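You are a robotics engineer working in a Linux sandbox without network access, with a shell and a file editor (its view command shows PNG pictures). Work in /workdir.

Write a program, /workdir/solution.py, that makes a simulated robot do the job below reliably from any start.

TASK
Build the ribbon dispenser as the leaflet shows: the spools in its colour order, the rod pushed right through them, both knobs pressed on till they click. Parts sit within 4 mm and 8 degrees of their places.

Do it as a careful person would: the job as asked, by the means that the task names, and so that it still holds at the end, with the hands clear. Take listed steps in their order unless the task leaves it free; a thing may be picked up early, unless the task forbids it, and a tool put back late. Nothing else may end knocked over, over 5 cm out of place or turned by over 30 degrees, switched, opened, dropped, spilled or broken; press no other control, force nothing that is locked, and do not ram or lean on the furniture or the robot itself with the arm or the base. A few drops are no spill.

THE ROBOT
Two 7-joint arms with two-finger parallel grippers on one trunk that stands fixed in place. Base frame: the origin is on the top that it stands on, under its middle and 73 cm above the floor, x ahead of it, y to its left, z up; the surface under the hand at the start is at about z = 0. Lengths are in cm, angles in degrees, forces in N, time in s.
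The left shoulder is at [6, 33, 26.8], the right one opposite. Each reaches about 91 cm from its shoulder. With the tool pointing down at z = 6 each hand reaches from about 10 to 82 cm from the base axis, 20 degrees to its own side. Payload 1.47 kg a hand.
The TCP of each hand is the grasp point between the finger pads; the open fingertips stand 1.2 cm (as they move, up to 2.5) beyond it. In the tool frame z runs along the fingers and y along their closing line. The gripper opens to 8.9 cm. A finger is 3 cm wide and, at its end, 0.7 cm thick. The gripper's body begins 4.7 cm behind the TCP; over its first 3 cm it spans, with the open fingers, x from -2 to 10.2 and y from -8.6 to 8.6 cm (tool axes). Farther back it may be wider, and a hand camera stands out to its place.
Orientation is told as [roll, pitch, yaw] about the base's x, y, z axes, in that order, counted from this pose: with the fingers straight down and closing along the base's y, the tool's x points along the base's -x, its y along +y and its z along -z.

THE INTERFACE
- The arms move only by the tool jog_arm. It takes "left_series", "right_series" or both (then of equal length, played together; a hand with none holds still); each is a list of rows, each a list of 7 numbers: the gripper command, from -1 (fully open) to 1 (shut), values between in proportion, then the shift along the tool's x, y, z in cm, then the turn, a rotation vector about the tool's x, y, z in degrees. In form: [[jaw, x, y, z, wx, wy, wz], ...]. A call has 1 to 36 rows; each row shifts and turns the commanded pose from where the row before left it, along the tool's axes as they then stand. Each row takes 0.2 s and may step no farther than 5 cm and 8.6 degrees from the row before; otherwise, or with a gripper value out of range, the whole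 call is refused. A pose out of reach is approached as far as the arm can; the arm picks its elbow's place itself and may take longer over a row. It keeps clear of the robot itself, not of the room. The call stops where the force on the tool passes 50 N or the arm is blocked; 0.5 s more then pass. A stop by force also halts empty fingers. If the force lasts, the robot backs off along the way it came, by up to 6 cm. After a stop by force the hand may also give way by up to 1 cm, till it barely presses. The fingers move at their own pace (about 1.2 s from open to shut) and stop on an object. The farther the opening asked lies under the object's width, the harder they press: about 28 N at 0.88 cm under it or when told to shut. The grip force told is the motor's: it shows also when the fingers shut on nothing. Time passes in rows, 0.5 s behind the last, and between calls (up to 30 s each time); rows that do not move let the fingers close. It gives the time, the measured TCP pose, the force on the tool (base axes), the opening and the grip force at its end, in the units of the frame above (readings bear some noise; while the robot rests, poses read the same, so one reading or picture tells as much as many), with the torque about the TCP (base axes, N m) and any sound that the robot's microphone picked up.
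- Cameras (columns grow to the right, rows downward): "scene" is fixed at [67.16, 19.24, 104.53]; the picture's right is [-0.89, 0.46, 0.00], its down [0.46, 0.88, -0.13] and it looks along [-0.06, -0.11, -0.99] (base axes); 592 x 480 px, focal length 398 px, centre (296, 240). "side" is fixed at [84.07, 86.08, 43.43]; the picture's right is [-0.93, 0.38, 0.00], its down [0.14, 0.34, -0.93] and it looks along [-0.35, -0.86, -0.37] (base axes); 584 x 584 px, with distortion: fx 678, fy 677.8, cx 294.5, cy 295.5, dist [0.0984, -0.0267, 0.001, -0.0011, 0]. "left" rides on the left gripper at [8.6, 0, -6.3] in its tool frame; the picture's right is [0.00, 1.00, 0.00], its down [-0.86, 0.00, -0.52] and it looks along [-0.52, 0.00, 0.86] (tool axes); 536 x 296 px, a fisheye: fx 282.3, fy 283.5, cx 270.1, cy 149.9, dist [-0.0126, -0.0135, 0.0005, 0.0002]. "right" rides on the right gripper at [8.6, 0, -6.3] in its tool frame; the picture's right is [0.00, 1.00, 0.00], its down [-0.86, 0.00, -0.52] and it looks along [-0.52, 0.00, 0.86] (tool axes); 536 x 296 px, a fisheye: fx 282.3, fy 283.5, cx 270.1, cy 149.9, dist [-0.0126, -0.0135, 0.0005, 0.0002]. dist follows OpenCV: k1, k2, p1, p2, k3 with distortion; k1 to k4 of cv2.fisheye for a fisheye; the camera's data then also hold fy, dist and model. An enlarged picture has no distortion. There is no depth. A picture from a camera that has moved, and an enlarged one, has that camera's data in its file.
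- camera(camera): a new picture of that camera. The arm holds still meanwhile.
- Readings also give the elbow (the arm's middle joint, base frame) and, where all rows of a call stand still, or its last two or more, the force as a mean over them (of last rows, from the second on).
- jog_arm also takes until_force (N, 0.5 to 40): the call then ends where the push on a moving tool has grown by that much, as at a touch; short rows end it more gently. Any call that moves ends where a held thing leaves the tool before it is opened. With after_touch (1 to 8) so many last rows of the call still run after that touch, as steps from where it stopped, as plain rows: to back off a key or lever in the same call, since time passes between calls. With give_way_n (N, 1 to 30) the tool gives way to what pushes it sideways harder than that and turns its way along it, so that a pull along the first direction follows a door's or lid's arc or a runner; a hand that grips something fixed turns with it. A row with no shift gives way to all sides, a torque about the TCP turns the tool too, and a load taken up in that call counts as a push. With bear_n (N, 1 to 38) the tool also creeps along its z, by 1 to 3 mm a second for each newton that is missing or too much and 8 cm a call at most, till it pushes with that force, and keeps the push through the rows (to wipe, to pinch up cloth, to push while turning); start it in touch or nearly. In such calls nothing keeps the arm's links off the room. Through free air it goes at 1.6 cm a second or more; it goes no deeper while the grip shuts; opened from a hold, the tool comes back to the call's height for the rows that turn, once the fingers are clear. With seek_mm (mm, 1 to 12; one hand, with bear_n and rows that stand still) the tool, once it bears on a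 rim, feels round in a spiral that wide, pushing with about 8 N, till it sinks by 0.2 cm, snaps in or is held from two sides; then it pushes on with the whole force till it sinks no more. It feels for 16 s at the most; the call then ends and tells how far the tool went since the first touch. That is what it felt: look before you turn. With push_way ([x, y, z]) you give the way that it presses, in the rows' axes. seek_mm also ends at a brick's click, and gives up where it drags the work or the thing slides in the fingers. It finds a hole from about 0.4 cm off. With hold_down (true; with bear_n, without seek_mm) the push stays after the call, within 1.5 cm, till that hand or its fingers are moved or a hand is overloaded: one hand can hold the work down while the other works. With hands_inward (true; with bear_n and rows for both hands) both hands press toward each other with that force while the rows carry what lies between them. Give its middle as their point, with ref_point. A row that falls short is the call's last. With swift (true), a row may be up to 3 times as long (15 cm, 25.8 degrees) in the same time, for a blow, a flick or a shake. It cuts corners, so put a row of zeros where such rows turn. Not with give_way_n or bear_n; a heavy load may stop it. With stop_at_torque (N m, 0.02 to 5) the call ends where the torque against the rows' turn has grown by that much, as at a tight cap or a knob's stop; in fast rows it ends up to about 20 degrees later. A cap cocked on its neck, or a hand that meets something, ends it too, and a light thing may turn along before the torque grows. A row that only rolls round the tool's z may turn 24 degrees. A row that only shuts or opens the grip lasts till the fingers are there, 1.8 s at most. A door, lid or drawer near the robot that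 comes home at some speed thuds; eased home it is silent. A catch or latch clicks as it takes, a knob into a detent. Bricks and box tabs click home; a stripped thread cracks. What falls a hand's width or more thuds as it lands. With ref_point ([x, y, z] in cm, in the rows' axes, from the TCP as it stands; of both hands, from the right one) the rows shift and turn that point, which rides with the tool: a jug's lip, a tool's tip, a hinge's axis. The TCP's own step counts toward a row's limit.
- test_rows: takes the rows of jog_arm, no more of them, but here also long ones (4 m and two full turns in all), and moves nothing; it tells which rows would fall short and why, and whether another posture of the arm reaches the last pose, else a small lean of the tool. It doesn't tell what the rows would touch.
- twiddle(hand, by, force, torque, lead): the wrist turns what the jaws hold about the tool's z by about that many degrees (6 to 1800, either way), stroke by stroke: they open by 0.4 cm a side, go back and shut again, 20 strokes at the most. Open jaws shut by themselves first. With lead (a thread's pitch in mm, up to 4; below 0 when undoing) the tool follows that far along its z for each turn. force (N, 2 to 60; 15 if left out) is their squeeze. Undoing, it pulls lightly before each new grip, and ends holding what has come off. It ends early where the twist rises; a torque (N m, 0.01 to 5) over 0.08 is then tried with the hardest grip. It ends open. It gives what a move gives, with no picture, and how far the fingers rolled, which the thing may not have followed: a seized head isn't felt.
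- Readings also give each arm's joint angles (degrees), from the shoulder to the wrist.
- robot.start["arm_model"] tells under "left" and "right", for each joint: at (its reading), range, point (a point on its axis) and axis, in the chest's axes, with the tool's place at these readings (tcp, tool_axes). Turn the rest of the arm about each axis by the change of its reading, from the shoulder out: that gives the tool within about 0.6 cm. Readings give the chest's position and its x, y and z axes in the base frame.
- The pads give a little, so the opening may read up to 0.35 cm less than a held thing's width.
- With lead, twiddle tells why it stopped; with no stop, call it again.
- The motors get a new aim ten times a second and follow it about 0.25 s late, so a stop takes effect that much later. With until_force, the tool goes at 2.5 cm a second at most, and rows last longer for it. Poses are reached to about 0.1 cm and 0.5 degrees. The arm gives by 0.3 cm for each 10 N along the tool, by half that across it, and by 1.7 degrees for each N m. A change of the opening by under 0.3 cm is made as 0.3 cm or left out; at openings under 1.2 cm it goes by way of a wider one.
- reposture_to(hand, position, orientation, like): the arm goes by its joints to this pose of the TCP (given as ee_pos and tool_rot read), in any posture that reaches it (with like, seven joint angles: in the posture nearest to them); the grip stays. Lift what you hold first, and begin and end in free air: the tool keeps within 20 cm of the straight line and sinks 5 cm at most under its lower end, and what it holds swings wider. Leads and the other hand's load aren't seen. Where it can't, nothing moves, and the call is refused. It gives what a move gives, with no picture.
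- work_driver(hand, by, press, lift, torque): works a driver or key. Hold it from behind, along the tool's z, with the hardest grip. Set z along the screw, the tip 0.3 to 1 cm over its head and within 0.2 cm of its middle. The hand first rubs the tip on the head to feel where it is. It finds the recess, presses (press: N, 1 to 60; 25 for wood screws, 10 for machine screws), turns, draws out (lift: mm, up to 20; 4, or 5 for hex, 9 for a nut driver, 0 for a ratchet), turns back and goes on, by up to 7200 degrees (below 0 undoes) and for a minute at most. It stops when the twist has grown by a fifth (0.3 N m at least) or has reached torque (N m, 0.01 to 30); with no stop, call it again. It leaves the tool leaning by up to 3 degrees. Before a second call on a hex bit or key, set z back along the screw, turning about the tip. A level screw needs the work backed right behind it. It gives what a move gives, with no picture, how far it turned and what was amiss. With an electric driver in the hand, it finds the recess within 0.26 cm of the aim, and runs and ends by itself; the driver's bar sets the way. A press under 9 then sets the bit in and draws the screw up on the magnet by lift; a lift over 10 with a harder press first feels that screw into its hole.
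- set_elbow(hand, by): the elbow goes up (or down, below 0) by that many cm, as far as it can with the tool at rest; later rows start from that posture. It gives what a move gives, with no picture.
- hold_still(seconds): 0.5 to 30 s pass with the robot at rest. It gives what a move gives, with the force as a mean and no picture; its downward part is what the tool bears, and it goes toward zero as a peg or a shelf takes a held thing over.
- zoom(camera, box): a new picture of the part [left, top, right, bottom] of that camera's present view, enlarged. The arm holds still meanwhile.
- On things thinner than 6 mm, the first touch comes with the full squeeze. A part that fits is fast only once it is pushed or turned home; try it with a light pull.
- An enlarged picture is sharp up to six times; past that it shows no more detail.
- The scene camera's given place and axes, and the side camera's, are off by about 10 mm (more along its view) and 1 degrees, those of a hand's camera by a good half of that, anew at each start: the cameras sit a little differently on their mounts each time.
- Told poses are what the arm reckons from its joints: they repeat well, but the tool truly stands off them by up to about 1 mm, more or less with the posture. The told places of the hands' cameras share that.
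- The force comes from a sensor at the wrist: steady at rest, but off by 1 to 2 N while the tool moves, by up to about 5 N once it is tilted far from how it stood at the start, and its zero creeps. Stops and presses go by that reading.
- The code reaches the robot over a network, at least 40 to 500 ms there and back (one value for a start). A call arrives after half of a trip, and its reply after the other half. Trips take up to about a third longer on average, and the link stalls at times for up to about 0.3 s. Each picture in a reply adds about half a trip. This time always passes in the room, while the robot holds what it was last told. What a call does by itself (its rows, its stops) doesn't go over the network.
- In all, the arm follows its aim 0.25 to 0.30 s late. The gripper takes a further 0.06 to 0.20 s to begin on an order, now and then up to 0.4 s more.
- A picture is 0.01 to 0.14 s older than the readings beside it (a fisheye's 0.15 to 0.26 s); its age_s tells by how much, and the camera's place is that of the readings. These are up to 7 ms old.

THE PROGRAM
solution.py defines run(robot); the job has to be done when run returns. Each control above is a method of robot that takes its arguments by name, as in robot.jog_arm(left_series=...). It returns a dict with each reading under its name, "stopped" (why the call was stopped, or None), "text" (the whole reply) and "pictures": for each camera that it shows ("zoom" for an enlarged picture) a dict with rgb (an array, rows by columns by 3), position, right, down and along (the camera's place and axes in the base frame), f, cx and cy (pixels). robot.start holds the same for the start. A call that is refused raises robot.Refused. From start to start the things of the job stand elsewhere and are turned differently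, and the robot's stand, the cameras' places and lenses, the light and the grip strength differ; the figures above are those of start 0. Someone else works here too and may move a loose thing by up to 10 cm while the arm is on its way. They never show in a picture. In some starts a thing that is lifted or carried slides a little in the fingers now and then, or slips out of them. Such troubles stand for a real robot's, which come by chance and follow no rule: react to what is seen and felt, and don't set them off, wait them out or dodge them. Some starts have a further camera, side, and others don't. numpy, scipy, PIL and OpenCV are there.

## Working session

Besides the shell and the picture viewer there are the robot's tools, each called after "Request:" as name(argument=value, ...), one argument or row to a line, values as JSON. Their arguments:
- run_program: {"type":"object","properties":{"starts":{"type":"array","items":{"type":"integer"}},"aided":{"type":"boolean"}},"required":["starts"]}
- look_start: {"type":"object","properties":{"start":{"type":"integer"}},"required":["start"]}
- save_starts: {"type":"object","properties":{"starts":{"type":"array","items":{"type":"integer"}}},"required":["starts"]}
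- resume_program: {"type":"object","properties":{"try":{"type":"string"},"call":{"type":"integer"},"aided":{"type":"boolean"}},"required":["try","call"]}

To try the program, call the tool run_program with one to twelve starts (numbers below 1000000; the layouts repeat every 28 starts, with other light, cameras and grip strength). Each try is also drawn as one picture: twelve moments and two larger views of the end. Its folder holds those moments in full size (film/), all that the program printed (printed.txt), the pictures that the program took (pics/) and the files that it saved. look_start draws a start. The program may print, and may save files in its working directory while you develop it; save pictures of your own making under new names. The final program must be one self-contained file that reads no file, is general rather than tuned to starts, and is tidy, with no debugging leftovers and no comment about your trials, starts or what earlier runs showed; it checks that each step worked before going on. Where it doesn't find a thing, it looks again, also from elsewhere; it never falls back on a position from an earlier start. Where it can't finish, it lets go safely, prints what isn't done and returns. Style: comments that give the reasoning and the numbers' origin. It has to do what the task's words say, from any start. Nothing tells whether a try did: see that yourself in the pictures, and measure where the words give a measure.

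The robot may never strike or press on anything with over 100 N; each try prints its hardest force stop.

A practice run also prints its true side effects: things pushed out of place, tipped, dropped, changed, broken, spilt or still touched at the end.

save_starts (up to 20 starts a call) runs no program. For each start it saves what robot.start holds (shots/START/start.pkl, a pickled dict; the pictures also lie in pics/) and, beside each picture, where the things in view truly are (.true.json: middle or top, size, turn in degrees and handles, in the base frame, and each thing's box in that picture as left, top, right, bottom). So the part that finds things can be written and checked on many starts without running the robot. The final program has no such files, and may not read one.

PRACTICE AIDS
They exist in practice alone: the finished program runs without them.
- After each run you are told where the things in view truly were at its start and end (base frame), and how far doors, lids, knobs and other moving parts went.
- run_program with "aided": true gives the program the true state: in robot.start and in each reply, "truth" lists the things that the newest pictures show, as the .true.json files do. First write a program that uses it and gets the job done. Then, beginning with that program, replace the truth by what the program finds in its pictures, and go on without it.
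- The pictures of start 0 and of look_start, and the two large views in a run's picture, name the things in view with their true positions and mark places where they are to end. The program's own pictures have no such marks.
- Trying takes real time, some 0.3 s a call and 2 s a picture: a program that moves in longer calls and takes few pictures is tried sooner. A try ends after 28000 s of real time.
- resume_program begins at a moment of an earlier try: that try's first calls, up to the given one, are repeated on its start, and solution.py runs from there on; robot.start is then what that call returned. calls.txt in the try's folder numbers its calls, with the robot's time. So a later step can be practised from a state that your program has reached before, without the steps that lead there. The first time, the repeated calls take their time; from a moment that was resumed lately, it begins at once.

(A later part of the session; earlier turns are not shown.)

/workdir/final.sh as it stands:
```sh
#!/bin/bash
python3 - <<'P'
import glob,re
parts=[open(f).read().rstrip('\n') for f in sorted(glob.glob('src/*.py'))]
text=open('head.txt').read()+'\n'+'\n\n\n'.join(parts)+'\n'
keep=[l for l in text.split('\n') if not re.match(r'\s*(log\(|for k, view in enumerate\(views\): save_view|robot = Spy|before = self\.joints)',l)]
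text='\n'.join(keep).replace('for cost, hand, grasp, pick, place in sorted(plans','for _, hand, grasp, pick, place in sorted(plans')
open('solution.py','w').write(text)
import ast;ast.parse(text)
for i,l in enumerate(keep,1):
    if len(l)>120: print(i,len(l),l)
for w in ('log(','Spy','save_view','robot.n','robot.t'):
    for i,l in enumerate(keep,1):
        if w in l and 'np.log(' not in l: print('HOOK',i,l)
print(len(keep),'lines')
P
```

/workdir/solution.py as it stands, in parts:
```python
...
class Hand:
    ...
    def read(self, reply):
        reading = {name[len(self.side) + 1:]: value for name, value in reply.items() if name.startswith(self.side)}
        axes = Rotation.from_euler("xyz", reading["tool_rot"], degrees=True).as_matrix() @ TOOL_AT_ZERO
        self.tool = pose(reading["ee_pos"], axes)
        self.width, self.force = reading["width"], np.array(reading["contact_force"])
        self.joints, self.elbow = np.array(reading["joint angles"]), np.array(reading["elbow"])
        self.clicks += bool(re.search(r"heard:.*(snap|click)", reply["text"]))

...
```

```bash
cd /workdir; grep -vE "repostured|press|eased" runs/040_start2818/log.txt | cut -c1-170 | head -90
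```

```text
 load 0.72 [-0.03  0.04  0.    0.    0.   -0.01] 1.75
 tip 0.78 [ 0.03 -0.05 -0.05] 0.57 [ 0.07  0.09 -2.91]
 tip 0.78 [ 0.02 -0.08 -0.06] 0.66 [-0.01  0.02 -0.09]
 push False [[0.03, 21.59, 0.04], [-0.05, -6.31, -0.0]] [-0.3  0.4  0.1]
 load 0.82 [ 0.02 -0.03 -0.    0.02  0.   -0.18] 1.75
 push False [[-0.02, 13.75, -0.05], [-0.01, -14.15, -0.09]] [-0.3  0.2  0.3]
 load 0.85 [ 0.    0.01  0.    0.01  0.   -0.1 ] 1.75
 push False [[0.03, 6.02, -0.03], [0.1, -21.88, 0.08]] [-0.2  0.3  0.2]
 load 0.82 [-0.    0.01  0.    0.01  0.   -0.1 ] 1.75
 push False [[-0.11, 0.93, -0.0], [-0.1, -26.97, -0.09]] [-0.3  0.2 -0.1]
 push end [[-0.06, -0.12, -0.07], [-0.05, -28.02, -0.16]] [0.  3.2 1.3]
threaded
 load 0.79 [ 0.    0.01  0.    0.    0.   -0.04] 1.75
 base 0.9 127 [ 0.   -0.02  0.  ] 0.9 [ 0.   -0.02  0.  ]
 hover [-0.01  0.02 -0.02 -0.03 -0.11  0.26]
 down True -0.0 [ 0.03  0.    0.01 -0.01  0.09  0.06] [0.2 0.  1.1]
== rod 0 call 114 t 958.6
survey 0.68 [ 0.01  0.13 -0.    0.   -0.   -0.13]
leaflet 0.83 [18.3  -3.52 13.65]
examine rod 0.69 [12.86 12.68 -0.32 -0.11  0.39  0.41]
   colours [([4.52, 0.81, 0.27]), ([4.67, 0.73, 0.23]), ([4.42, 0.61, 0.22])]
 base 0.8 664 [ 0.    0.   -0.04] 0.8 [ 0.    0.   -0.06]
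 inspect red spool 0.89 280 ((0.12505467701244), (0.001097479944718316))
 inspect orange spool 0.85 332 ((0.17881633250119872), (-0.08218069372383763))
 inspect yellow spool 0.88 440 ((0.060232351740166654), (-0.03926345074389648))
 inspect green spool 0.87 502 ((0.03653365864870452), (-0.034931953925193326))
 inspect teal spool 0.88 667 ((0.17763162900672091), (-0.02105096960112851))
 inspect blue spool 0.88 683 ((0.1786755386466913), (-0.012893489293667404))
 inspect purple spool 0.87 576 ((0.11828954802308925), (0.00021049083655100276))
 inspect pink spool 0.86 456 ((0.08336830488417181), (0.013063545424087941))
 inspect white spool 0.75 341 ((0.03794477322064455), (0.016336065746691553))
 inspect black spool 0.9 280 ((0.02199922617366988), (0.017941229794198765))
 inspect first end plate 0.82 148 ((0.029378075611664858), (-0.003141493067282397))
 inspect second end plate 0.77 148 ((0.0344970978595282), (-0.008074468965022064))
 off rod 12.86 -1.82
plan rod left 3.59 (([-0.11, -0.  ,  0.  ]), (-66.59479938285445)) (([ 0., -0.,  0.]), (-60.41886933747243)) 1526 2
measure rod 0.81 [53.88 10.84  2.96] [-0.01  0.27 -0.    0.    0.   -0.22]
 at False [-0.    0.02 -0.    0.1   0.09 -0.12] [-0.4  0.   0.5]
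 grip 1.75 [ 0.2 -0.1  0.5]
 load 0.81 [-0.09  0.01 -0.    0.   -0.   -0.01] 1.75
 tip 0.71 [ 0.   -0.07 -0.04] 0.62 [ 0.09 -0.18 -0.23]
 push False [[0.02, 21.65, 0.07], [0.02, -6.25, 0.18]] [-0.2  0.2 -0.2]
 load 0.83 [ 0.   -0.04 -0.   -0.   -0.   -0.03] 1.75
 push False [[0.01, 13.68, 0.15], [0.07, -14.22, 0.21]] [-0.1  0.  -0.2]
 load 0.83 [-0.   -0.   -0.    0.   -0.   -0.03] 1.75
 push False [[0.03, 5.51, 0.14], [0.1, -22.39, 0.2]] [-0.5  0.1  0.1]
 load 0.55 [-0.02  0.    0.   -0.   -0.    0.09] 1.75
 slid 0.75 [ 0.    0.    0.35 -0.   -0.    0.  ]
 push False [[-0.03, 0.54, 0.11], [0.0, -27.36, 0.17]] [0.1 0.  0. ]
 push end [[0.05, 0.06, 0.06], [0.08, -27.84, 0.02]] [-0.1  1.9  0.6]
 off rod 0.21 0.06
 base 0.78 630 [-0.01  0.01 -0.03] 0.78 [-0.01  0.01 -0.04]
 inspect red spool 0.87 272 ((0.17761966346831493), (-0.034330699398504194))
 inspect orange spool 0.86 329 ((0.17854036775904603), (-0.07154694618206836))
 inspect yellow spool 0.88 437 ((0.19264569001433218), (-0.029444433551339078))
 inspect green spool 0.85 493 ((0.036132751797313865), (-0.021840254095080613))
 inspect teal spool 0.88 660 ((0.13747292306240994), (-0.009113822003920191))
 inspect blue spool 0.87 676 ((0.16471909902606438), (-0.0027408039763288095))
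 inspect purple spool 0.86 567 ((0.12209161175565914), (0.004958822235279214))
 inspect pink spool 0.85 451 ((0.08283033885512044), (0.014811877951701469))
 inspect white spool 0.76 338 ((0.04276850831174682), (0.014925231158769314))
 inspect black spool 0.89 271 ((0.01630600741973873), (0.051123881902143786))
 inspect first end plate 0.79 142 ((0.018465588926196225), (0.006133721921995239))
 inspect second end plate 0.83 118 ((0.04699763301290732), (0.005383030340809114))
 base 0.79 631 [-0.   -0.01  0.08] 0.79 [-0.   -0.01  0.06]
 inspect rod 0.81 104 ((0.033973436421767124), (-0.1741354893508058))
== guide bar 0 call 271 t 1190.1
 off guide bar 13.79 -2.5
plan guide bar right 6.81 (([ 0.02,  0.02, -0.  ]), (57.359115242749425)) (([ 0.,  0., -0.]), (49.258072993438816)) 8 2
measure guide bar 0.95 [59.91 -2.    1.58] [-0.02 -0.09 -0.    0.15  0.   -0.14]
 at False [-0.02  0.1  -0.   -0.12  0.04 -0.01] [0.5 0.1 0.3]
 grip 1.58 [0.5 0.2 0.5]
 load 0.92 [-0.02  0.12 -0.   -0.01  0.19  0.14] 1.58
 base 0.8 214 [-0.05 -0.    0.  ] 0.8 [-0.05 -0.    0.  ]
 hover [ 0.01  0.01 -0.03 -0.08  0.05  0.08]
 down True 0.03 [ 0.01  0.04 -0.02 -0.08  0.15  0.08] [0.4 0.  0.6]
measure guide bar 0.93 [46.12 -2.08  4.11] [ 0.    0.01  0.03  0.06 -0.   -0.1 ]
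 off guide bar 0.02 0.04
 top -0.03 [0.5 0.2 0.6]
 top -0.02 0
== first knob 0 call 332 t 1271.2
 off first knob 39.62 -3.5
plan first knob left 4.31 (([-0.  ,  0.02,  0.  ]), (52.99683911612331)) (([ 0.,  0., -0.]), (48.50745105314621)) 1431 2
measure first knob 0.89 [47.94 27.08  1.08] [ 0.06  0.09 -0.   -0.01  0.01  0.  ]
 at False [ 0.04  0.01 -0.01 -0.01  0.22  0.03] [-0.6  0.   0.9]
 grip 1.82 [-0.7  0.2  0.9]
 load 0.81 [ 0.02  0.    0.    0.    0.06 -0.  ] 1.82
 base 0.9 137 [0.02 0.01 0.  ] 0.9 [0.03 0.   0.  ]
 hover [ 0.03 -0.03 -0.01 -0.09 -0.06 -0.07]
 down True 0.1 [ 0.06  0.   -0.1  -0.09 -0.16 -0.07] [-0.9  0.   1.2]
```

```bash
cd /workdir && ./final.sh && python3 -m pyflakes solution.py 2>&1 | head; sed -n 1,100p solution.py; grep -nE "start [0-9]|layout|runs/|TODO|print\(" solution.py
```

```text
2197 lines
python3.13: No module named pyflakes
"""Builds the ribbon dispenser as its leaflet shows: ten spools, two end plates, the rod, the guide bar, two knobs.

The scene camera tells roughly where things stand, and the leaflet gives the spools' order. Each hand then calibrates
its own camera on the base. Every part is measured where it lies, in the fingers and in its seat, by fitting its
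edges to pictures, and the last millimetres go by feel. A part that has been moved or has fallen is looked for
and taken again.
"""

import contextlib
import dataclasses
import functools
import itertools
import re

import cv2
import numpy as np
from numpy.linalg import inv as inverse
from scipy.optimize import least_squares, linear_sum_assignment
from scipy.spatial.transform import Rotation

X, Y, Z = np.eye(3)


# --------------------------------------------------------------------------------------------------
# Poses: 4 x 4 matrices, lengths in cm, angles in degrees
# --------------------------------------------------------------------------------------------------

def pose(point=(0, 0, 0), axes=np.eye(3)):
    frame = np.eye(4)
    frame[:3, :3], frame[:3, 3] = axes, point
    return frame


def shift(x=0.0, y=0.0, z=0.0):
    return pose((x, y, z))


def turn(axis, degrees=1.0):
    return pose(axes=Rotation.from_rotvec(np.multiply(axis, degrees), degrees=True).as_matrix())


def apply(frame, points):
    return np.asarray(points, float) @ frame[:3, :3].T + frame[:3, 3]


def nudge(step):
    """The pose for three shifts and a rotation vector."""
    return pose(step[:3]) @ turn(step[3:])


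def difference(a, b):
    """The six numbers that nudge a into b, in a's axes."""
    step = inverse(a) @ b
    return np.r_[step[:3, 3], Rotation.from_matrix(step[:3, :3]).as_rotvec(degrees=True)]


def apart(a, b):
    """Distance and angle between two poses."""
    step = difference(a, b)
    return np.linalg.norm(step[:3]), np.linalg.norm(step[3:])


def unit(vectors):
    return vectors / (np.linalg.norm(vectors, axis=-1, keepdims=True) + 1e-12)


def angle_between(a, b):
    return np.degrees(np.arccos(np.clip(unit(a) @ unit(b), -1, 1)))


def swing(a, b):
    """The shortest turn from the direction a to b."""
    return turn(unit(np.cross(a, b) + 1e-9), angle_between(a, b))


def heading(vector):
    return np.degrees(np.arctan2(vector[1], vector[0]))


def grid(xs, ys, zs):
    return np.stack(np.meshgrid(xs, ys, zs, indexing="ij"), axis=-1).reshape(-1, 3).astype(float)


def spread(reach, step):
    """Steps from -reach to reach, with 0 among them."""
    return np.arange(-int(reach / step + 1e-6), int(reach / step + 1e-6) + 1) * step


def surroundings(points, margin):
    return (points + grid(*[(-margin, margin)] * 3)[:, None]).reshape(-1, 3)


def some_of(values, count):
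    return values[np.linspace(0, len(values) - 1, min(len(values), count)).astype(int)]


# --------------------------------------------------------------------------------------------------
# Shapes: the edges that a camera can see of a thing, and the solids that hide edges or stand in the way
# --------------------------------------------------------------------------------------------------

2101:                print(f"{part.name}: {mishap}")
2156:            print(f"Looking again: {mishap}")
2180:                print(f"Not tidied up: {trouble}")
2189:            print(f"Looking again: {mishap}")
2193:        print(f"Stopped: {trouble}")
2196:    print(f"Not done: {', '.join(left)}." if left else "The dispenser is built.")
```

```bash
cd /workdir && cat > chk.py <<'E'
import ast,re,collections,builtins
src=open('solution.py').read(); t=ast.parse(src)
for f in ast.walk(t):
    if isinstance(f,ast.FunctionDef):
        st={n.id for n in ast.walk(f) if isinstance(n,ast.Name) and isinstance(n.ctx,ast.Store)}|{a.arg for a in f.args.args}
        ld={n.id for n in ast.walk(f) if isinstance(n,ast.Name) and isinstance(n.ctx,ast.Load)}
        for v in st-ld-{'_','self'}: print('unused',f.name,v)
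words=collections.Counter(re.findall(r'\w+',src))
for n in ast.walk(t):
    if isinstance(n,(ast.FunctionDef,ast.ClassDef)) and words[n.name]<2: print('dead',n.name)
    if isinstance(n,ast.Name) and n.id.isupper() and words[n.id]<2: print('dead',n.id)
    if isinstance(n,ast.Attribute) and isinstance(n.ctx,ast.Store) and words[n.attr]<2: print('dead attr',n.attr)
defined={n.id for n in ast.walk(t) if isinstance(n,ast.Name) and isinstance(n.ctx,ast.Store)}|{n.arg for n in ast.walk(t) if isinstance(n,ast.arg)}|{n.name for n in ast.walk(t) if isinstance(n,(ast.FunctionDef,ast.ClassDef,ast.ExceptHandler))}|{(a.asname or a.name) for n in ast.walk(t) if isinstance(n,(ast.Import,ast.ImportFrom)) for a in n.names}|set(dir(builtins))
print('undefined',{n.id for n in ast.walk(t) if isinstance(n,ast.Name)}-defined)
E
python3 chk.py; cp solution.py final_v1.py
```

```text
undefined set()
```

Request:
run_program(
  starts=[5600,5603,5605,5609,5610,5614,5615,5617,5618,5626],
)

```text
start 5600: the program ran to its end; ended at 1005 s after 606 calls; force stops 0; side effects: none; picture: runs/041_start5600/film.png
truly, at the start (base frame, cm): dispenser end plate middle [44.0, -22.0, 4.7], turned 90.0 degrees; dispenser end plate middle [44.0, -16.0, 4.7], turned 90.0 degrees; red ribbon spool middle [57.3, -14.8, 4.0], turned 90.0 degrees; orange ribbon spool middle [57.3, 35.0, 4.0], turned 90.0 degrees; yellow ribbon spool middle [57.3, -23.2, 4.0], turned 90.0 degrees; green ribbon spool middle [57.3, 26.6, 4.0], turned 90.0 degrees; teal ribbon spool middle [57.3, -10.6, 4.0], turned 90.0 degrees; blue ribbon spool middle [57.3, 43.4, 4.0], turned 90.0 degrees; purple ribbon spool middle [57.3, -27.4, 4.0], turned 90.0 degrees; pink ribbon spool middle [57.3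, 39.2, 4.0], turned 90.0 degrees; white ribbon spool middle [57.3, -19.0, 4.0], turned 90.0 degrees; black ribbon spool middle [57.3, 30.8, 4.0], turned 90.0 degrees; dispenser rod middle [53.9, 8.0, 3.1], turned 90.0 degrees; ribbon guide bar middle [60.0, 8.0, 1.6], turned 90.0 degrees; push-on knob middle [48.0, 30.0, 2.0], turned 90.0 degrees; push-on knob middle [48.0, 37.0, 2.0], turned 90.0 degrees
truly, at the end (base frame, cm): dispenser end plate middle [41.2, -4.8, 4.9], turned 90.0 degrees; dispenser end plate middle [41.1, 20.9, 4.9], turned 90.0 degrees; red ribbon spool middle [41.0, -2.5, 4.8], turned 90.0 degrees; orange ribbon spool middle [40.9, -0.1, 4.8], turned 90.0 degrees; yellow ribbon spool middle [41.1, 2.1, 4.8], turned 90.0 degrees; green ribbon spool middle [41.2, 4.5, 4.8], turned 90.0 degrees; teal ribbon spool middle [41.2, 6.9, 4.8], turned 90.0 degrees; blue ribbon spool middle [41.0, 9.2, 4.8], turned 90.0 degrees; purple ribbon spool middle [41.1, 11.6, 4.8], turned 90.0 degrees; pink ribbon spool middle [40.9, 14.0, 4.8], turned 90.0 degrees; white ribbon spool middle [41.1, 16.3, 4.8], turned 90.0 degrees; black ribbon spool middle [41.1, 18.6, 4.8], turned 90.0 degrees; dispenser rod middle [41.1, 8.5, 4.6], turned 90.0 degrees; ribbon guide bar middle [46.3, 8.1, 4.1], turned 90.0 degrees; push-on knob middle [46.3, -2.4, 5.5], turned 61.0 degrees; push-on knob middle [46.3, 18.6, 5.5], turned 61.0 degrees
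The dispenser is built.

start 5603: the program ran to its end; ended at 1183 s after 815 calls; force stops 0; side effects: none; picture: runs/041_start5603/film.png
truly, at the start (base frame, cm): dispenser end plate middle [75.0, -41.0, 4.7], turned 135.0 degrees; dispenser end plate middle [70.7, -36.7, 4.7], turned 135.0 degrees; red ribbon spool middle [79.2, -26.5, 4.0], turned 135.0 degrees; orange ribbon spool middle [44.0, 8.7, 4.0], turned 135.0 degrees; yellow ribbon spool middle [85.2, -32.5, 4.0], turned 135.0 degrees; green ribbon spool middle [50.0, 2.7, 4.0], turned 135.0 degrees; teal ribbon spool middle [76.3, -23.5, 4.0], turned 135.0 degrees; blue ribbon spool middle [38.1, 14.6, 4.0], turned 135.0 degrees; purple ribbon spool middle [88.2, -35.4, 4.0], turned 135.0 degrees; pink ribbon spool middle [41.0, 11.7, 4.0], turned 135.0 degrees; white ribbon spool middle [82.2, -29.5, 4.0], turned 135.0 degrees; black ribbon spool middle [47.0, 5.7, 4.0], turned 135.0 degrees; dispenser rod middle [60.8, -12.8, 3.1], turned 135.0 degrees; ribbon guide bar middle [65.1, -8.5, 1.6], turned 135.0 degrees; push-on knob middle [41.0, -1.4, 2.0], turned 135.0 degrees; push-on knob middle [36.1, 3.5, 2.0], turned 135.0 degrees
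truly, at the end (base frame, cm): dispenser end plate middle [60.8, -31.0, 4.9], turned 135.0 degrees; dispenser end plate middle [42.6, -12.9, 4.9], turned 135.0 degrees; red ribbon spool middle [59.1, -29.4, 4.8], turned 135.0 degrees; orange ribbon spool middle [57.7, -27.7, 4.8], turned 135.0 degrees; yellow ribbon spool middle [56.0, -26.1, 4.8], turned 135.0 degrees; green ribbon spool middle [54.2, -24.5, 4.8], turned 135.0 degrees; teal ribbon spool middle [52.5, -22.8, 4.8], turned 135.0 degrees; blue ribbon spool middle [50.8, -21.2, 4.8], turned 135.0 degrees; purple ribbon spool middle [49.3, -19.4, 4.8], turned 136.0 degrees; pink ribbon spool middle [47.4, -17.8, 4.8], turned 135.0 degrees; white ribbon spool middle [45.8, -16.2, 4.8], turned 136.0 degrees; black ribbon spool middle [44.2, -14.5, 4.8], turned 135.0 degrees; dispenser rod middle [51.3, -21.7, 4.6], turned 135.0 degrees; ribbon guide bar middle [55.3, -18.2, 4.1], turned 135.0 degrees; push-on knob middle [47.9, -10.8, 5.5], turned 120.0 degrees; push-on knob middle [62.8, -25.6, 5.5], turned 86.0 degrees
The dispenser is built.

start 5605: the program ran to its end; ended at 969 s after 558 calls; force stops 0; side effects: none; picture: runs/041_start5605/film.png
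truly, at the start (base frame, cm): dispenser end plate middle [44.0, -22.0, 4.7], turned 90.0 degrees; dispenser end plate middle [44.0, -16.0, 4.7], turned 90.0 degrees; red ribbon spool middle [57.2, -14.8, 4.0], turned 90.0 degrees; orange ribbon spool middle [57.3, 35.0, 4.0], turned 90.0 degrees; yellow ribbon spool middle [57.2, -23.2, 4.0], turned 90.0 degrees; green ribbon spool middle [57.3, 26.6, 4.0], turned 90.0 degrees; teal ribbon spool middle [57.3, -10.6, 4.0], turned 90.0 degrees; blue ribbon spool middle [57.3, 43.4, 4.0], turned 90.0 degrees; purple ribbon spool middle [57.2, -27.4, 4.0], turned 90.0 degrees; pink ribbon spool middle [57.3, 39.2, 4.0], turned 90.0 degrees; white ribbon spool middle [57.2, -19.0, 4.0], turned 90.0 degrees; black ribbon spool middle [57.3, 30.8, 4.0], turned 90.0 degrees; dispenser rod middle [53.9, 7.9, 3.1], turned 90.0 degrees; ribbon guide bar middle [60.0, 8.0, 1.6], turned 90.0 degrees; push-on knob middle [48.0, 30.0, 2.0], turned 90.0 degrees; push-on knob middle [48.0, 37.0, 2.0], turned 90.0 degrees
truly, at the end (base frame, cm): dispenser end plate middle [41.1, -4.9, 4.9], turned 90.0 degrees; dispenser end plate middle [41.2, 20.7, 4.9], turned 90.0 degrees; red ribbon spool middle [41.0, -2.7, 4.8], turned 90.0 degrees; orange ribbon spool middle [41.1, -0.3, 4.8], turned 90.0 degrees; yellow ribbon spool middle [41.1, 2.1, 4.8], turned 90.0 degrees; green ribbon spool middle [40.9, 4.4, 4.8], turned 90.0 degrees; teal ribbon spool middle [41.1, 6.8, 4.8], turned 90.0 degrees; blue ribbon spool middle [41.1, 9.1, 4.8], turned 90.0 degrees; purple ribbon spool middle [41.1, 11.5, 4.8], turned 90.0 degrees; pink ribbon spool middle [41.1, 13.9, 4.8], turned 90.0 degrees; white ribbon spool middle [41.0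, 16.2, 4.8], turned 90.0 degrees; black ribbon spool middle [41.2, 18.5, 4.8], turned 90.0 degrees; dispenser rod middle [41.1, 8.3, 4.6], turned 90.0 degrees; ribbon guide bar middle [46.3, 8.0, 4.1], turned 90.0 degrees; push-on knob middle [46.2, -2.6, 5.5], turned 60.0 degrees; push-on knob middle [46.3, 18.4, 5.5], turned 61.0 degrees
The dispenser is built.

start 5609: the program ran to its end; ended at 1264 s after 820 calls; force stops 0; side effects: none; picture: runs/041_start5609/film.png
truly, at the start (base frame, cm): dispenser end plate middle [44.0, -32.0, 4.7], turned 90.0 degrees; dispenser end plate middle [44.0, -26.0, 4.7], turned 90.0 degrees; red ribbon spool middle [57.3, -24.8, 4.0], turned 90.0 degrees; orange ribbon spool middle [57.3, 25.0, 4.0], turned 90.0 degrees; yellow ribbon spool middle [57.3, -33.2, 4.0], turned 90.0 degrees; green ribbon spool middle [57.3, 16.6, 4.0], turned 90.0 degrees; teal ribbon spool middle [57.3, -20.6, 4.0], turned 90.0 degrees; blue ribbon spool middle [57.3, 33.4, 4.0], turned 90.0 degrees; purple ribbon spool middle [57.3, -37.4, 4.0], turned 90.0 degrees; pink ribbon spool middle [57.3, 29.2, 4.0], turned 90.0 degrees; white ribbon spool middle [57.3, -29.0, 4.0], turned 90.0 degrees; black ribbon spool middle [57.3, 20.8, 4.0], turned 90.0 degrees; dispenser rod middle [53.9, -2.0, 3.1], turned 90.0 degrees; ribbon guide bar middle [60.0, -2.0, 1.6], turned 90.0 degrees; push-on knob middle [48.0, 20.0, 2.0], turned 90.0 degrees; push-on knob middle [48.0, 27.0, 2.0], turned 90.0 degrees
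truly, at the end (base frame, cm): dispenser end plate middle [41.1, -14.8, 4.9], turned 90.0 degrees; dispenser end plate middle [41.1, 10.8, 4.9], turned 90.0 degrees; red ribbon spool middle [41.0, -12.7, 4.8], turned 90.0 degrees; orange ribbon spool middle [41.1, -10.3, 4.8], turned 90.0 degrees; yellow ribbon spool middle [41.0, -8.0, 4.8], turned 90.0 degrees; green ribbon spool middle [40.9, -5.5, 4.8], turned 90.0 degrees; teal ribbon spool middle [41.1, -3.2, 4.8], turned 90.0 degrees; blue ribbon spool middle [41.0, -0.8, 4.8], turned 90.0 degrees; purple ribbon spool middle [41.0, 1.5, 4.8], turned 90.0 degrees; pink ribbon spool middle [41.1, 3.9, 4.8], turned 90.0 degrees; white ribbon spool middle [41.0, 6.3, 4.8], turned 90.0 degrees; black ribbon spool middle [41.1, 8.6, 4.8], turned 90.0 degrees; dispenser rod middle [41.0, -1.7, 4.6], turned 90.0 degrees; ribbon guide bar middle [46.3, -2.0, 4.1], turned 90.0 degrees; push-on knob middle [46.3, 8.5, 5.5], turned 75.0 degrees; push-on knob middle [46.3, -12.5, 5.5], turned 44.0 degrees
The dispenser is built.

start 5610: the program ran to its end; ended at 1461 s after 804 calls; force stops 0; side effects: none; picture: runs/041_start5610/film.png
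truly, at the start (base frame, cm): dispenser end plate middle [75.0, -41.0, 4.7], turned 135.0 degrees; dispenser end plate middle [70.7, -36.7, 4.7], turned 135.0 degrees; red ribbon spool middle [79.2, -26.5, 4.0], turned 135.0 degrees; orange ribbon spool middle [44.0, 8.7, 4.0], turned 135.0 degrees; yellow ribbon spool middle [85.2, -32.5, 4.0], turned 135.0 degrees; green ribbon spool middle [50.0, 2.7, 4.0], turned 135.0 degrees; teal ribbon spool middle [76.3, -23.5, 4.0], turned 135.0 degrees; blue ribbon spool middle [38.1, 14.6, 4.0], turned 135.0 degrees; purple ribbon spool middle [88.2, -35.4, 4.0], turned 135.0 degrees; pink ribbon spool middle [41.0, 11.6, 4.0], turned 135.0 degrees; white ribbon spool middle [82.2, -29.5, 4.0], turned 135.0 degrees; black ribbon spool middle [47.0, 5.7, 4.0], turned 135.0 degrees; dispenser rod middle [60.8, -12.8, 3.1], turned 135.0 degrees; ribbon guide bar middle [65.1, -8.5, 1.6], turned 135.0 degrees; push-on knob middle [41.0, -1.4, 2.0], turned 135.0 degrees; push-on knob middle [36.1, 3.5, 2.0], turned 135.0 degrees
truly, at the end (base frame, cm): dispenser end plate middle [60.8, -30.9, 4.9], turned 135.0 degrees; dispenser end plate middle [42.7, -12.8, 4.9], turned 135.0 degrees; red ribbon spool middle [59.5, -29.2, 4.8], turned 135.0 degrees; orange ribbon spool middle [57.5, -27.7, 4.8], turned 135.0 degrees; yellow ribbon spool middle [55.8, -26.2, 4.8], turned 135.0 degrees; green ribbon spool middle [54.2, -24.4, 4.8], turned 135.0 degrees; teal ribbon spool middle [52.6, -22.8, 4.8], turned 135.0 degrees; blue ribbon spool middle [50.9, -21.1, 4.8], turned 135.0 degrees; purple ribbon spool middle [49.2, -19.5, 4.8], turned 135.0 degrees; pink ribbon spool middle [47.6, -17.7, 4.8], turned 135.0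 degrees; white ribbon spool middle [46.0, -16.0, 4.8], turned 135.0 degrees; black ribbon spool middle [44.2, -14.4, 4.8], turned 135.0 degrees; dispenser rod middle [51.6, -21.5, 4.6], turned 135.0 degrees; ribbon guide bar middle [55.3, -18.2, 4.1], turned 135.0 degrees; push-on knob middle [62.9, -25.6, 5.5], turned 105.0 degrees; push-on knob middle [32.8, -12.5, 2.0], turned 120.0 degrees
yellow spool: the yellow spool isn't where it should be
purple spool: the right arm fell short: stopped in row 18 (right hand): the held thing left the tool; the commanded pose is now the measured one
second knob: the left arm fell short: stopped in row 12 (left hand): the held thing left the tool; the commanded pose is now the measured one
second knob: no grasp for the second knob where it lay
second knob: no free way for the left hand
second knob: no free way for the left hand
second knob: no free way for the left hand
second knob: no free way for the left hand
second knob: no free way for the left hand
Stopped: the second knob can't be put in its place
Not done: second knob.

start 5614: the program ran to its end; ended at 1202 s after 783 calls; force stops 0; side effects: none; picture: runs/041_start5614/film.png
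truly, at the start (base frame, cm): dispenser end plate middle [44.0, -32.0, 4.7], turned 90.0 degrees; dispenser end plate middle [44.0, -26.0, 4.7], turned 90.0 degrees; red ribbon spool middle [57.3, -24.8, 4.0], turned 90.0 degrees; orange ribbon spool middle [57.3, 25.0, 4.0], turned 90.0 degrees; yellow ribbon spool middle [57.3, -33.2, 4.0], turned 90.0 degrees; green ribbon spool middle [57.3, 16.6, 4.0], turned 90.0 degrees; teal ribbon spool middle [57.3, -20.6, 4.0], turned 90.0 degrees; blue ribbon spool middle [57.3, 33.4, 4.0], turned 90.0 degrees; purple ribbon spool middle [57.3, -37.4, 4.0], turned 90.0 degrees; pink ribbon spool middle [57.3, 29.2, 4.0], turned 90.0 degrees; white ribbon spool middle [57.3, -29.0, 4.0], turned 90.0 degrees; black ribbon spool middle [57.3, 20.8, 4.0], turned 90.0 degrees; dispenser rod middle [53.9, -2.0, 3.1], turned 90.0 degrees; ribbon guide bar middle [60.0, -2.0, 1.6], turned 90.0 degrees; push-on knob middle [48.0, 20.0, 2.0], turned 90.0 degrees; push-on knob middle [48.0, 27.0, 2.0], turned 90.0 degrees
truly, at the end (base frame, cm): dispenser end plate middle [41.0, -14.9, 4.9], turned 90.0 degrees; dispenser end plate middle [41.1, 10.7, 4.9], turned 90.0 degrees; red ribbon spool middle [41.0, -12.7, 4.8], turned 90.0 degrees; orange ribbon spool middle [40.9, -10.3, 4.8], turned 90.0 degrees; yellow ribbon spool middle [41.1, -7.9, 4.8], turned 90.0 degrees; green ribbon spool middle [41.0, -5.6, 4.8], turned 90.0 degrees; teal ribbon spool middle [41.0, -3.2, 4.8], turned 90.0 degrees; blue ribbon spool middle [41.0, -0.9, 4.8], turned 90.0 degrees; purple ribbon spool middle [40.9, 1.5, 4.8], turned 90.0 degrees; pink ribbon spool middle [41.0, 3.8, 4.8], turned 90.0 degrees; white ribbon spool middle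 [41.1, 6.1, 4.8], turned 90.0 degrees; black ribbon spool middle [40.8, 8.6, 4.8], turned 90.0 degrees; dispenser rod middle [41.1, -1.7, 4.6], turned 90.0 degrees; ribbon guide bar middle [46.3, -2.0, 4.1], turned 90.0 degrees; push-on knob middle [46.3, -12.6, 5.5], turned 61.0 degrees; push-on knob middle [46.2, 8.4, 5.5], turned 61.0 degrees
teal spool: the right arm fell short: stopped in row 5 (right hand): the held thing left the tool; the commanded pose is now the measured one
The dispenser is built.

start 5615: the program ran to its end; ended at 1539 s after 836 calls; force stops 0; side effects: none; picture: runs/041_start5615/film.png
truly, at the start (base frame, cm): dispenser end plate middle [44.0, -42.0, 4.7], turned 90.0 degrees; dispenser end plate middle [44.0, -36.0, 4.7], turned 90.0 degrees; red ribbon spool middle [57.2, -34.8, 4.0], turned 90.0 degrees; orange ribbon spool middle [57.3, 15.0, 4.0], turned 90.0 degrees; yellow ribbon spool middle [57.2, -43.2, 4.0], turned 90.0 degrees; green ribbon spool middle [57.3, 6.6, 4.0], turned 90.0 degrees; teal ribbon spool middle [57.2, -30.6, 4.0], turned 90.0 degrees; blue ribbon spool middle [57.3, 23.4, 4.0], turned 90.0 degrees; purple ribbon spool middle [57.2, -47.4, 4.0], turned 90.0 degrees; pink ribbon spool middle [57.3, 19.2, 4.0], turned 90.0 degrees; white ribbon spool middle [57.2, -39.0, 4.0], turned 90.0 degrees; black ribbon spool middle [57.3, 10.8, 4.0], turned 90.0 degrees; dispenser rod middle [53.9, -12.1, 3.1], turned 90.0 degrees; ribbon guide bar middle [60.0, -12.0, 1.6], turned 90.0 degrees; push-on knob middle [48.0, 10.0, 2.0], turned 90.0 degrees; push-on knob middle [48.0, 17.0, 2.0], turned 90.0 degrees
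truly, at the end (base frame, cm): dispenser end plate middle [41.0, -24.8, 4.9], turned 90.0 degrees; dispenser end plate middle [41.1, 0.8, 4.9], turned 90.0 degrees; red ribbon spool middle [41.0, -22.7, 4.8], turned 90.0 degrees; orange ribbon spool middle [41.0, -20.3, 4.8], turned 90.0 degrees; yellow ribbon spool middle [41.0, -17.9, 4.8], turned 90.0 degrees; green ribbon spool middle [41.0, -15.6, 4.8], turned 90.0 degrees; teal ribbon spool middle [40.9, -13.2, 4.8], turned 90.0 degrees; blue ribbon spool middle [40.9, -10.7, 4.8], turned 90.0 degrees; purple ribbon spool middle [40.9, -8.5, 4.8], turned 90.0 degrees; pink ribbon spool middle [40.9, -6.1, 4.8], turned 90.0 degrees; white ribbon spool middle [41.0, -3.8, 4.8], turned 90.0 degrees; black ribbon spool middle [40.9, -1.4, 4.8], turned 90.0 degrees; dispenser rod middle [41.1, -11.6, 4.6], turned 90.0 degrees; ribbon guide bar middle [46.2, -12.0, 4.1], turned 90.0 degrees; push-on knob middle [46.3, -1.5, 5.5], turned 74.0 degrees; push-on knob middle [46.2, -22.5, 5.5], turned 64.0 degrees
white spool: the right arm fell short: stopped in row 5 (right hand): the held thing left the tool; the commanded pose is now the measured one
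rod: the left arm fell short: stopped in row 2 (left hand): the held thing left the tool; the commanded pose is now the measured one
The dispenser is built.

start 5617: the program ran to its end; ended at 1071 s after 657 calls; force stops 0; side effects: none; picture: runs/041_start5617/film.png
truly, at the start (base frame, cm): dispenser end plate middle [75.0, -41.0, 4.7], turned 135.0 degrees; dispenser end plate middle [70.8, -36.7, 4.7], turned 135.0 degrees; red ribbon spool middle [79.2, -26.5, 4.0], turned 135.0 degrees; orange ribbon spool middle [44.0, 8.7, 4.0], turned 135.0 degrees; yellow ribbon spool middle [85.2, -32.5, 4.0], turned 135.0 degrees; green ribbon spool middle [50.0, 2.7, 4.0], turned 135.0 degrees; teal ribbon spool middle [76.3, -23.5, 4.0], turned 135.0 degrees; blue ribbon spool middle [38.1, 14.6, 4.0], turned 135.0 degrees; purple ribbon spool middle [88.2, -35.4, 4.0], turned 135.0 degrees; pink ribbon spool middle [41.0, 11.7, 4.0], turned 135.0 degrees; white ribbon spool middle [82.2, -29.5, 4.0], turned 135.0 degrees; black ribbon spool middle [47.0, 5.7, 4.0], turned 135.0 degrees; dispenser rod middle [60.8, -12.8, 3.1], turned 135.0 degrees; ribbon guide bar middle [65.1, -8.5, 1.6], turned 135.0 degrees; push-on knob middle [41.0, -1.4, 2.0], turned 135.0 degrees; push-on knob middle [36.1, 3.5, 2.0], turned 135.0 degrees
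truly, at the end (base frame, cm): dispenser end plate middle [60.8, -31.0, 4.9], turned 135.0 degrees; dispenser end plate middle [42.6, -12.9, 4.9], turned 135.0 degrees; red ribbon spool middle [59.1, -29.4, 4.8], turned 135.0 degrees; orange ribbon spool middle [57.5, -27.8, 4.8], turned 135.0 degrees; yellow ribbon spool middle [55.8, -26.1, 4.8], turned 135.0 degrees; green ribbon spool middle [54.2, -24.5, 4.8], turned 135.0 degrees; teal ribbon spool middle [52.5, -22.8, 4.8], turned 135.0 degrees; blue ribbon spool middle [50.9, -21.1, 4.8], turned 135.0 degrees; purple ribbon spool middle [49.2, -19.3, 4.8], turned 136.0 degrees; pink ribbon spool middle [47.4, -17.8, 4.8], turned 136.0 degrees; white ribbon spool middle [45.8, -16.2, 4.8], turned 135.0 degrees; black ribbon spool middle [44.2, -14.5, 4.8], turned 135.0 degrees; dispenser rod middle [51.4, -21.7, 4.6], turned 135.0 degrees; ribbon guide bar middle [55.3, -18.2, 4.1], turned 135.0 degrees; push-on knob middle [62.8, -25.6, 5.5], turned 105.0 degrees; push-on knob middle [47.9, -10.8, 5.5], turned 135.0 degrees
The dispenser is built.

start 5618: the program ran to its end; ended at 1336 s after 712 calls; force stops 0; side effects: none; picture: runs/041_start5618/film.png
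truly, at the start (base frame, cm): dispenser end plate middle [44.0, -32.0, 4.7], turned 90.0 degrees; dispenser end plate middle [44.0, -26.0, 4.7], turned 90.0 degrees; red ribbon spool middle [57.2, -24.8, 4.0], turned 90.0 degrees; orange ribbon spool middle [57.3, 25.0, 4.0], turned 90.0 degrees; yellow ribbon spool middle [57.2, -33.2, 4.0], turned 90.0 degrees; green ribbon spool middle [57.3, 16.6, 4.0], turned 90.0 degrees; teal ribbon spool middle [57.2, -20.6, 4.0], turned 90.0 degrees; blue ribbon spool middle [57.3, 33.4, 4.0], turned 90.0 degrees; purple ribbon spool middle [57.2, -37.4, 4.0], turned 90.0 degrees; pink ribbon spool middle [57.3, 29.2, 4.0], turned 90.0 degrees; white ribbon spool middle [57.2, -29.0, 4.0], turned 90.0 degrees; black ribbon spool middle [57.3, 20.8, 4.0], turned 90.0 degrees; dispenser rod middle [53.9, -2.1, 3.1], turned 90.0 degrees; ribbon guide bar middle [60.0, -2.0, 1.6], turned 90.0 degrees; push-on knob middle [48.0, 20.0, 2.0], turned 90.0 degrees; push-on knob middle [48.0, 27.0, 2.0], turned 90.0 degrees
truly, at the end (base frame, cm): dispenser end plate middle [41.1, -14.9, 4.9], turned 90.0 degrees; dispenser end plate middle [41.1, 10.7, 4.9], turned 90.0 degrees; red ribbon spool middle [41.0, -12.7, 4.8], turned 90.0 degrees; orange ribbon spool middle [41.2, -10.3, 4.8], turned 90.0 degrees; yellow ribbon spool middle [40.9, -8.0, 4.8], turned 90.0 degrees; green ribbon spool middle [40.9, -5.5, 4.8], turned 90.0 degrees; teal ribbon spool middle [41.1, -3.3, 4.8], turned 90.0 degrees; blue ribbon spool middle [41.1, -0.9, 4.8], turned 90.0 degrees; purple ribbon spool middle [41.0, 1.5, 4.8], turned 90.0 degrees; pink ribbon spool middle [41.2, 3.8, 4.8], turned 90.0 degrees; white ribbon spool middle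 [41.0, 6.2, 4.8], turned 90.0 degrees; black ribbon spool middle [41.0, 8.5, 4.8], turned 90.0 degrees; dispenser rod middle [41.1, -1.7, 4.6], turned 90.0 degrees; ribbon guide bar middle [46.3, -2.1, 4.1], turned 90.0 degrees; push-on knob middle [46.3, -12.6, 5.5], turned 60.0 degrees; push-on knob middle [46.3, 8.4, 5.5], turned 60.0 degrees
The dispenser is built.

start 5626: the program ran to its end; ended at 929 s after 546 calls; force stops 0; side effects: none; picture: runs/041_start5626/film.png
truly, at the start (base frame, cm): dispenser end plate middle [75.0, -41.0, 4.7], turned 135.0 degrees; dispenser end plate middle [70.7, -36.7, 4.7], turned 135.0 degrees; red ribbon spool middle [79.2, -26.5, 4.0], turned 135.0 degrees; orange ribbon spool middle [44.0, 8.7, 4.0], turned 135.0 degrees; yellow ribbon spool middle [85.2, -32.5, 4.0], turned 135.0 degrees; green ribbon spool middle [50.0, 2.7, 4.0], turned 135.0 degrees; teal ribbon spool middle [76.3, -23.5, 4.0], turned 135.0 degrees; blue ribbon spool middle [38.1, 14.6, 4.0], turned 135.0 degrees; purple ribbon spool middle [88.2, -35.4, 4.0], turned 135.0 degrees; pink ribbon spool middle [41.0, 11.7, 4.0], turned 135.0 degrees; white ribbon spool middle [82.2, -29.5, 4.0], turned 135.0 degrees; black ribbon spool middle [47.0, 5.7, 4.0], turned 135.0 degrees; dispenser rod middle [60.8, -12.8, 3.1], turned 135.0 degrees; ribbon guide bar middle [65.1, -8.5, 1.6], turned 135.0 degrees; push-on knob middle [41.0, -1.4, 2.0], turned 135.0 degrees; push-on knob middle [36.1, 3.5, 2.0], turned 135.0 degrees
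truly, at the end (base frame, cm): dispenser end plate middle [60.8, -30.9, 4.9], turned 135.0 degrees; dispenser end plate middle [42.7, -12.8, 4.9], turned 135.0 degrees; red ribbon spool middle [59.4, -29.3, 4.8], turned 135.0 degrees; orange ribbon spool middle [57.6, -27.7, 4.8], turned 135.0 degrees; yellow ribbon spool middle [55.8, -26.0, 4.8], turned 135.0 degrees; green ribbon spool middle [54.2, -24.4, 4.8], turned 135.0 degrees; teal ribbon spool middle [52.5, -22.7, 4.8], turned 135.0 degrees; blue ribbon spool middle [50.9, -21.1, 4.8], turned 135.0 degrees; purple ribbon spool middle [49.1, -19.4, 4.8], turned 135.0 degrees; pink ribbon spool middle [47.6, -17.7, 4.8], turned 135.0 degrees; white ribbon spool middle [45.8, -16.2, 4.8], turned 136.0 degrees; black ribbon spool middle [44.2, -14.5, 4.8], turned 135.0 degrees; dispenser rod middle [51.4, -21.7, 4.6], turned 135.0 degrees; ribbon guide bar middle [55.4, -18.1, 4.1], turned 135.0 degrees; push-on knob middle [62.8, -25.6, 5.5], turned 104.0 degrees; push-on knob middle [48.0, -10.8, 5.5], turned 135.0 degrees
The dispenser is built.
```

```bash
cd /workdir; ls runs/041_start5610/film runs/041_start5610 | head -30
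```

```text
runs/041_start5610:
calls.txt
film
film.png
pics
printed.txt
solution.py

runs/041_start5610/film:
00_0s.png
01_47s.png
02_103s.png
03_194s.png
04_304s.png
05_450s.png
06_588s.png
07_770s.png
08_951s.png
09_1172s.png
10_1327s.png
11_1461s.png
```

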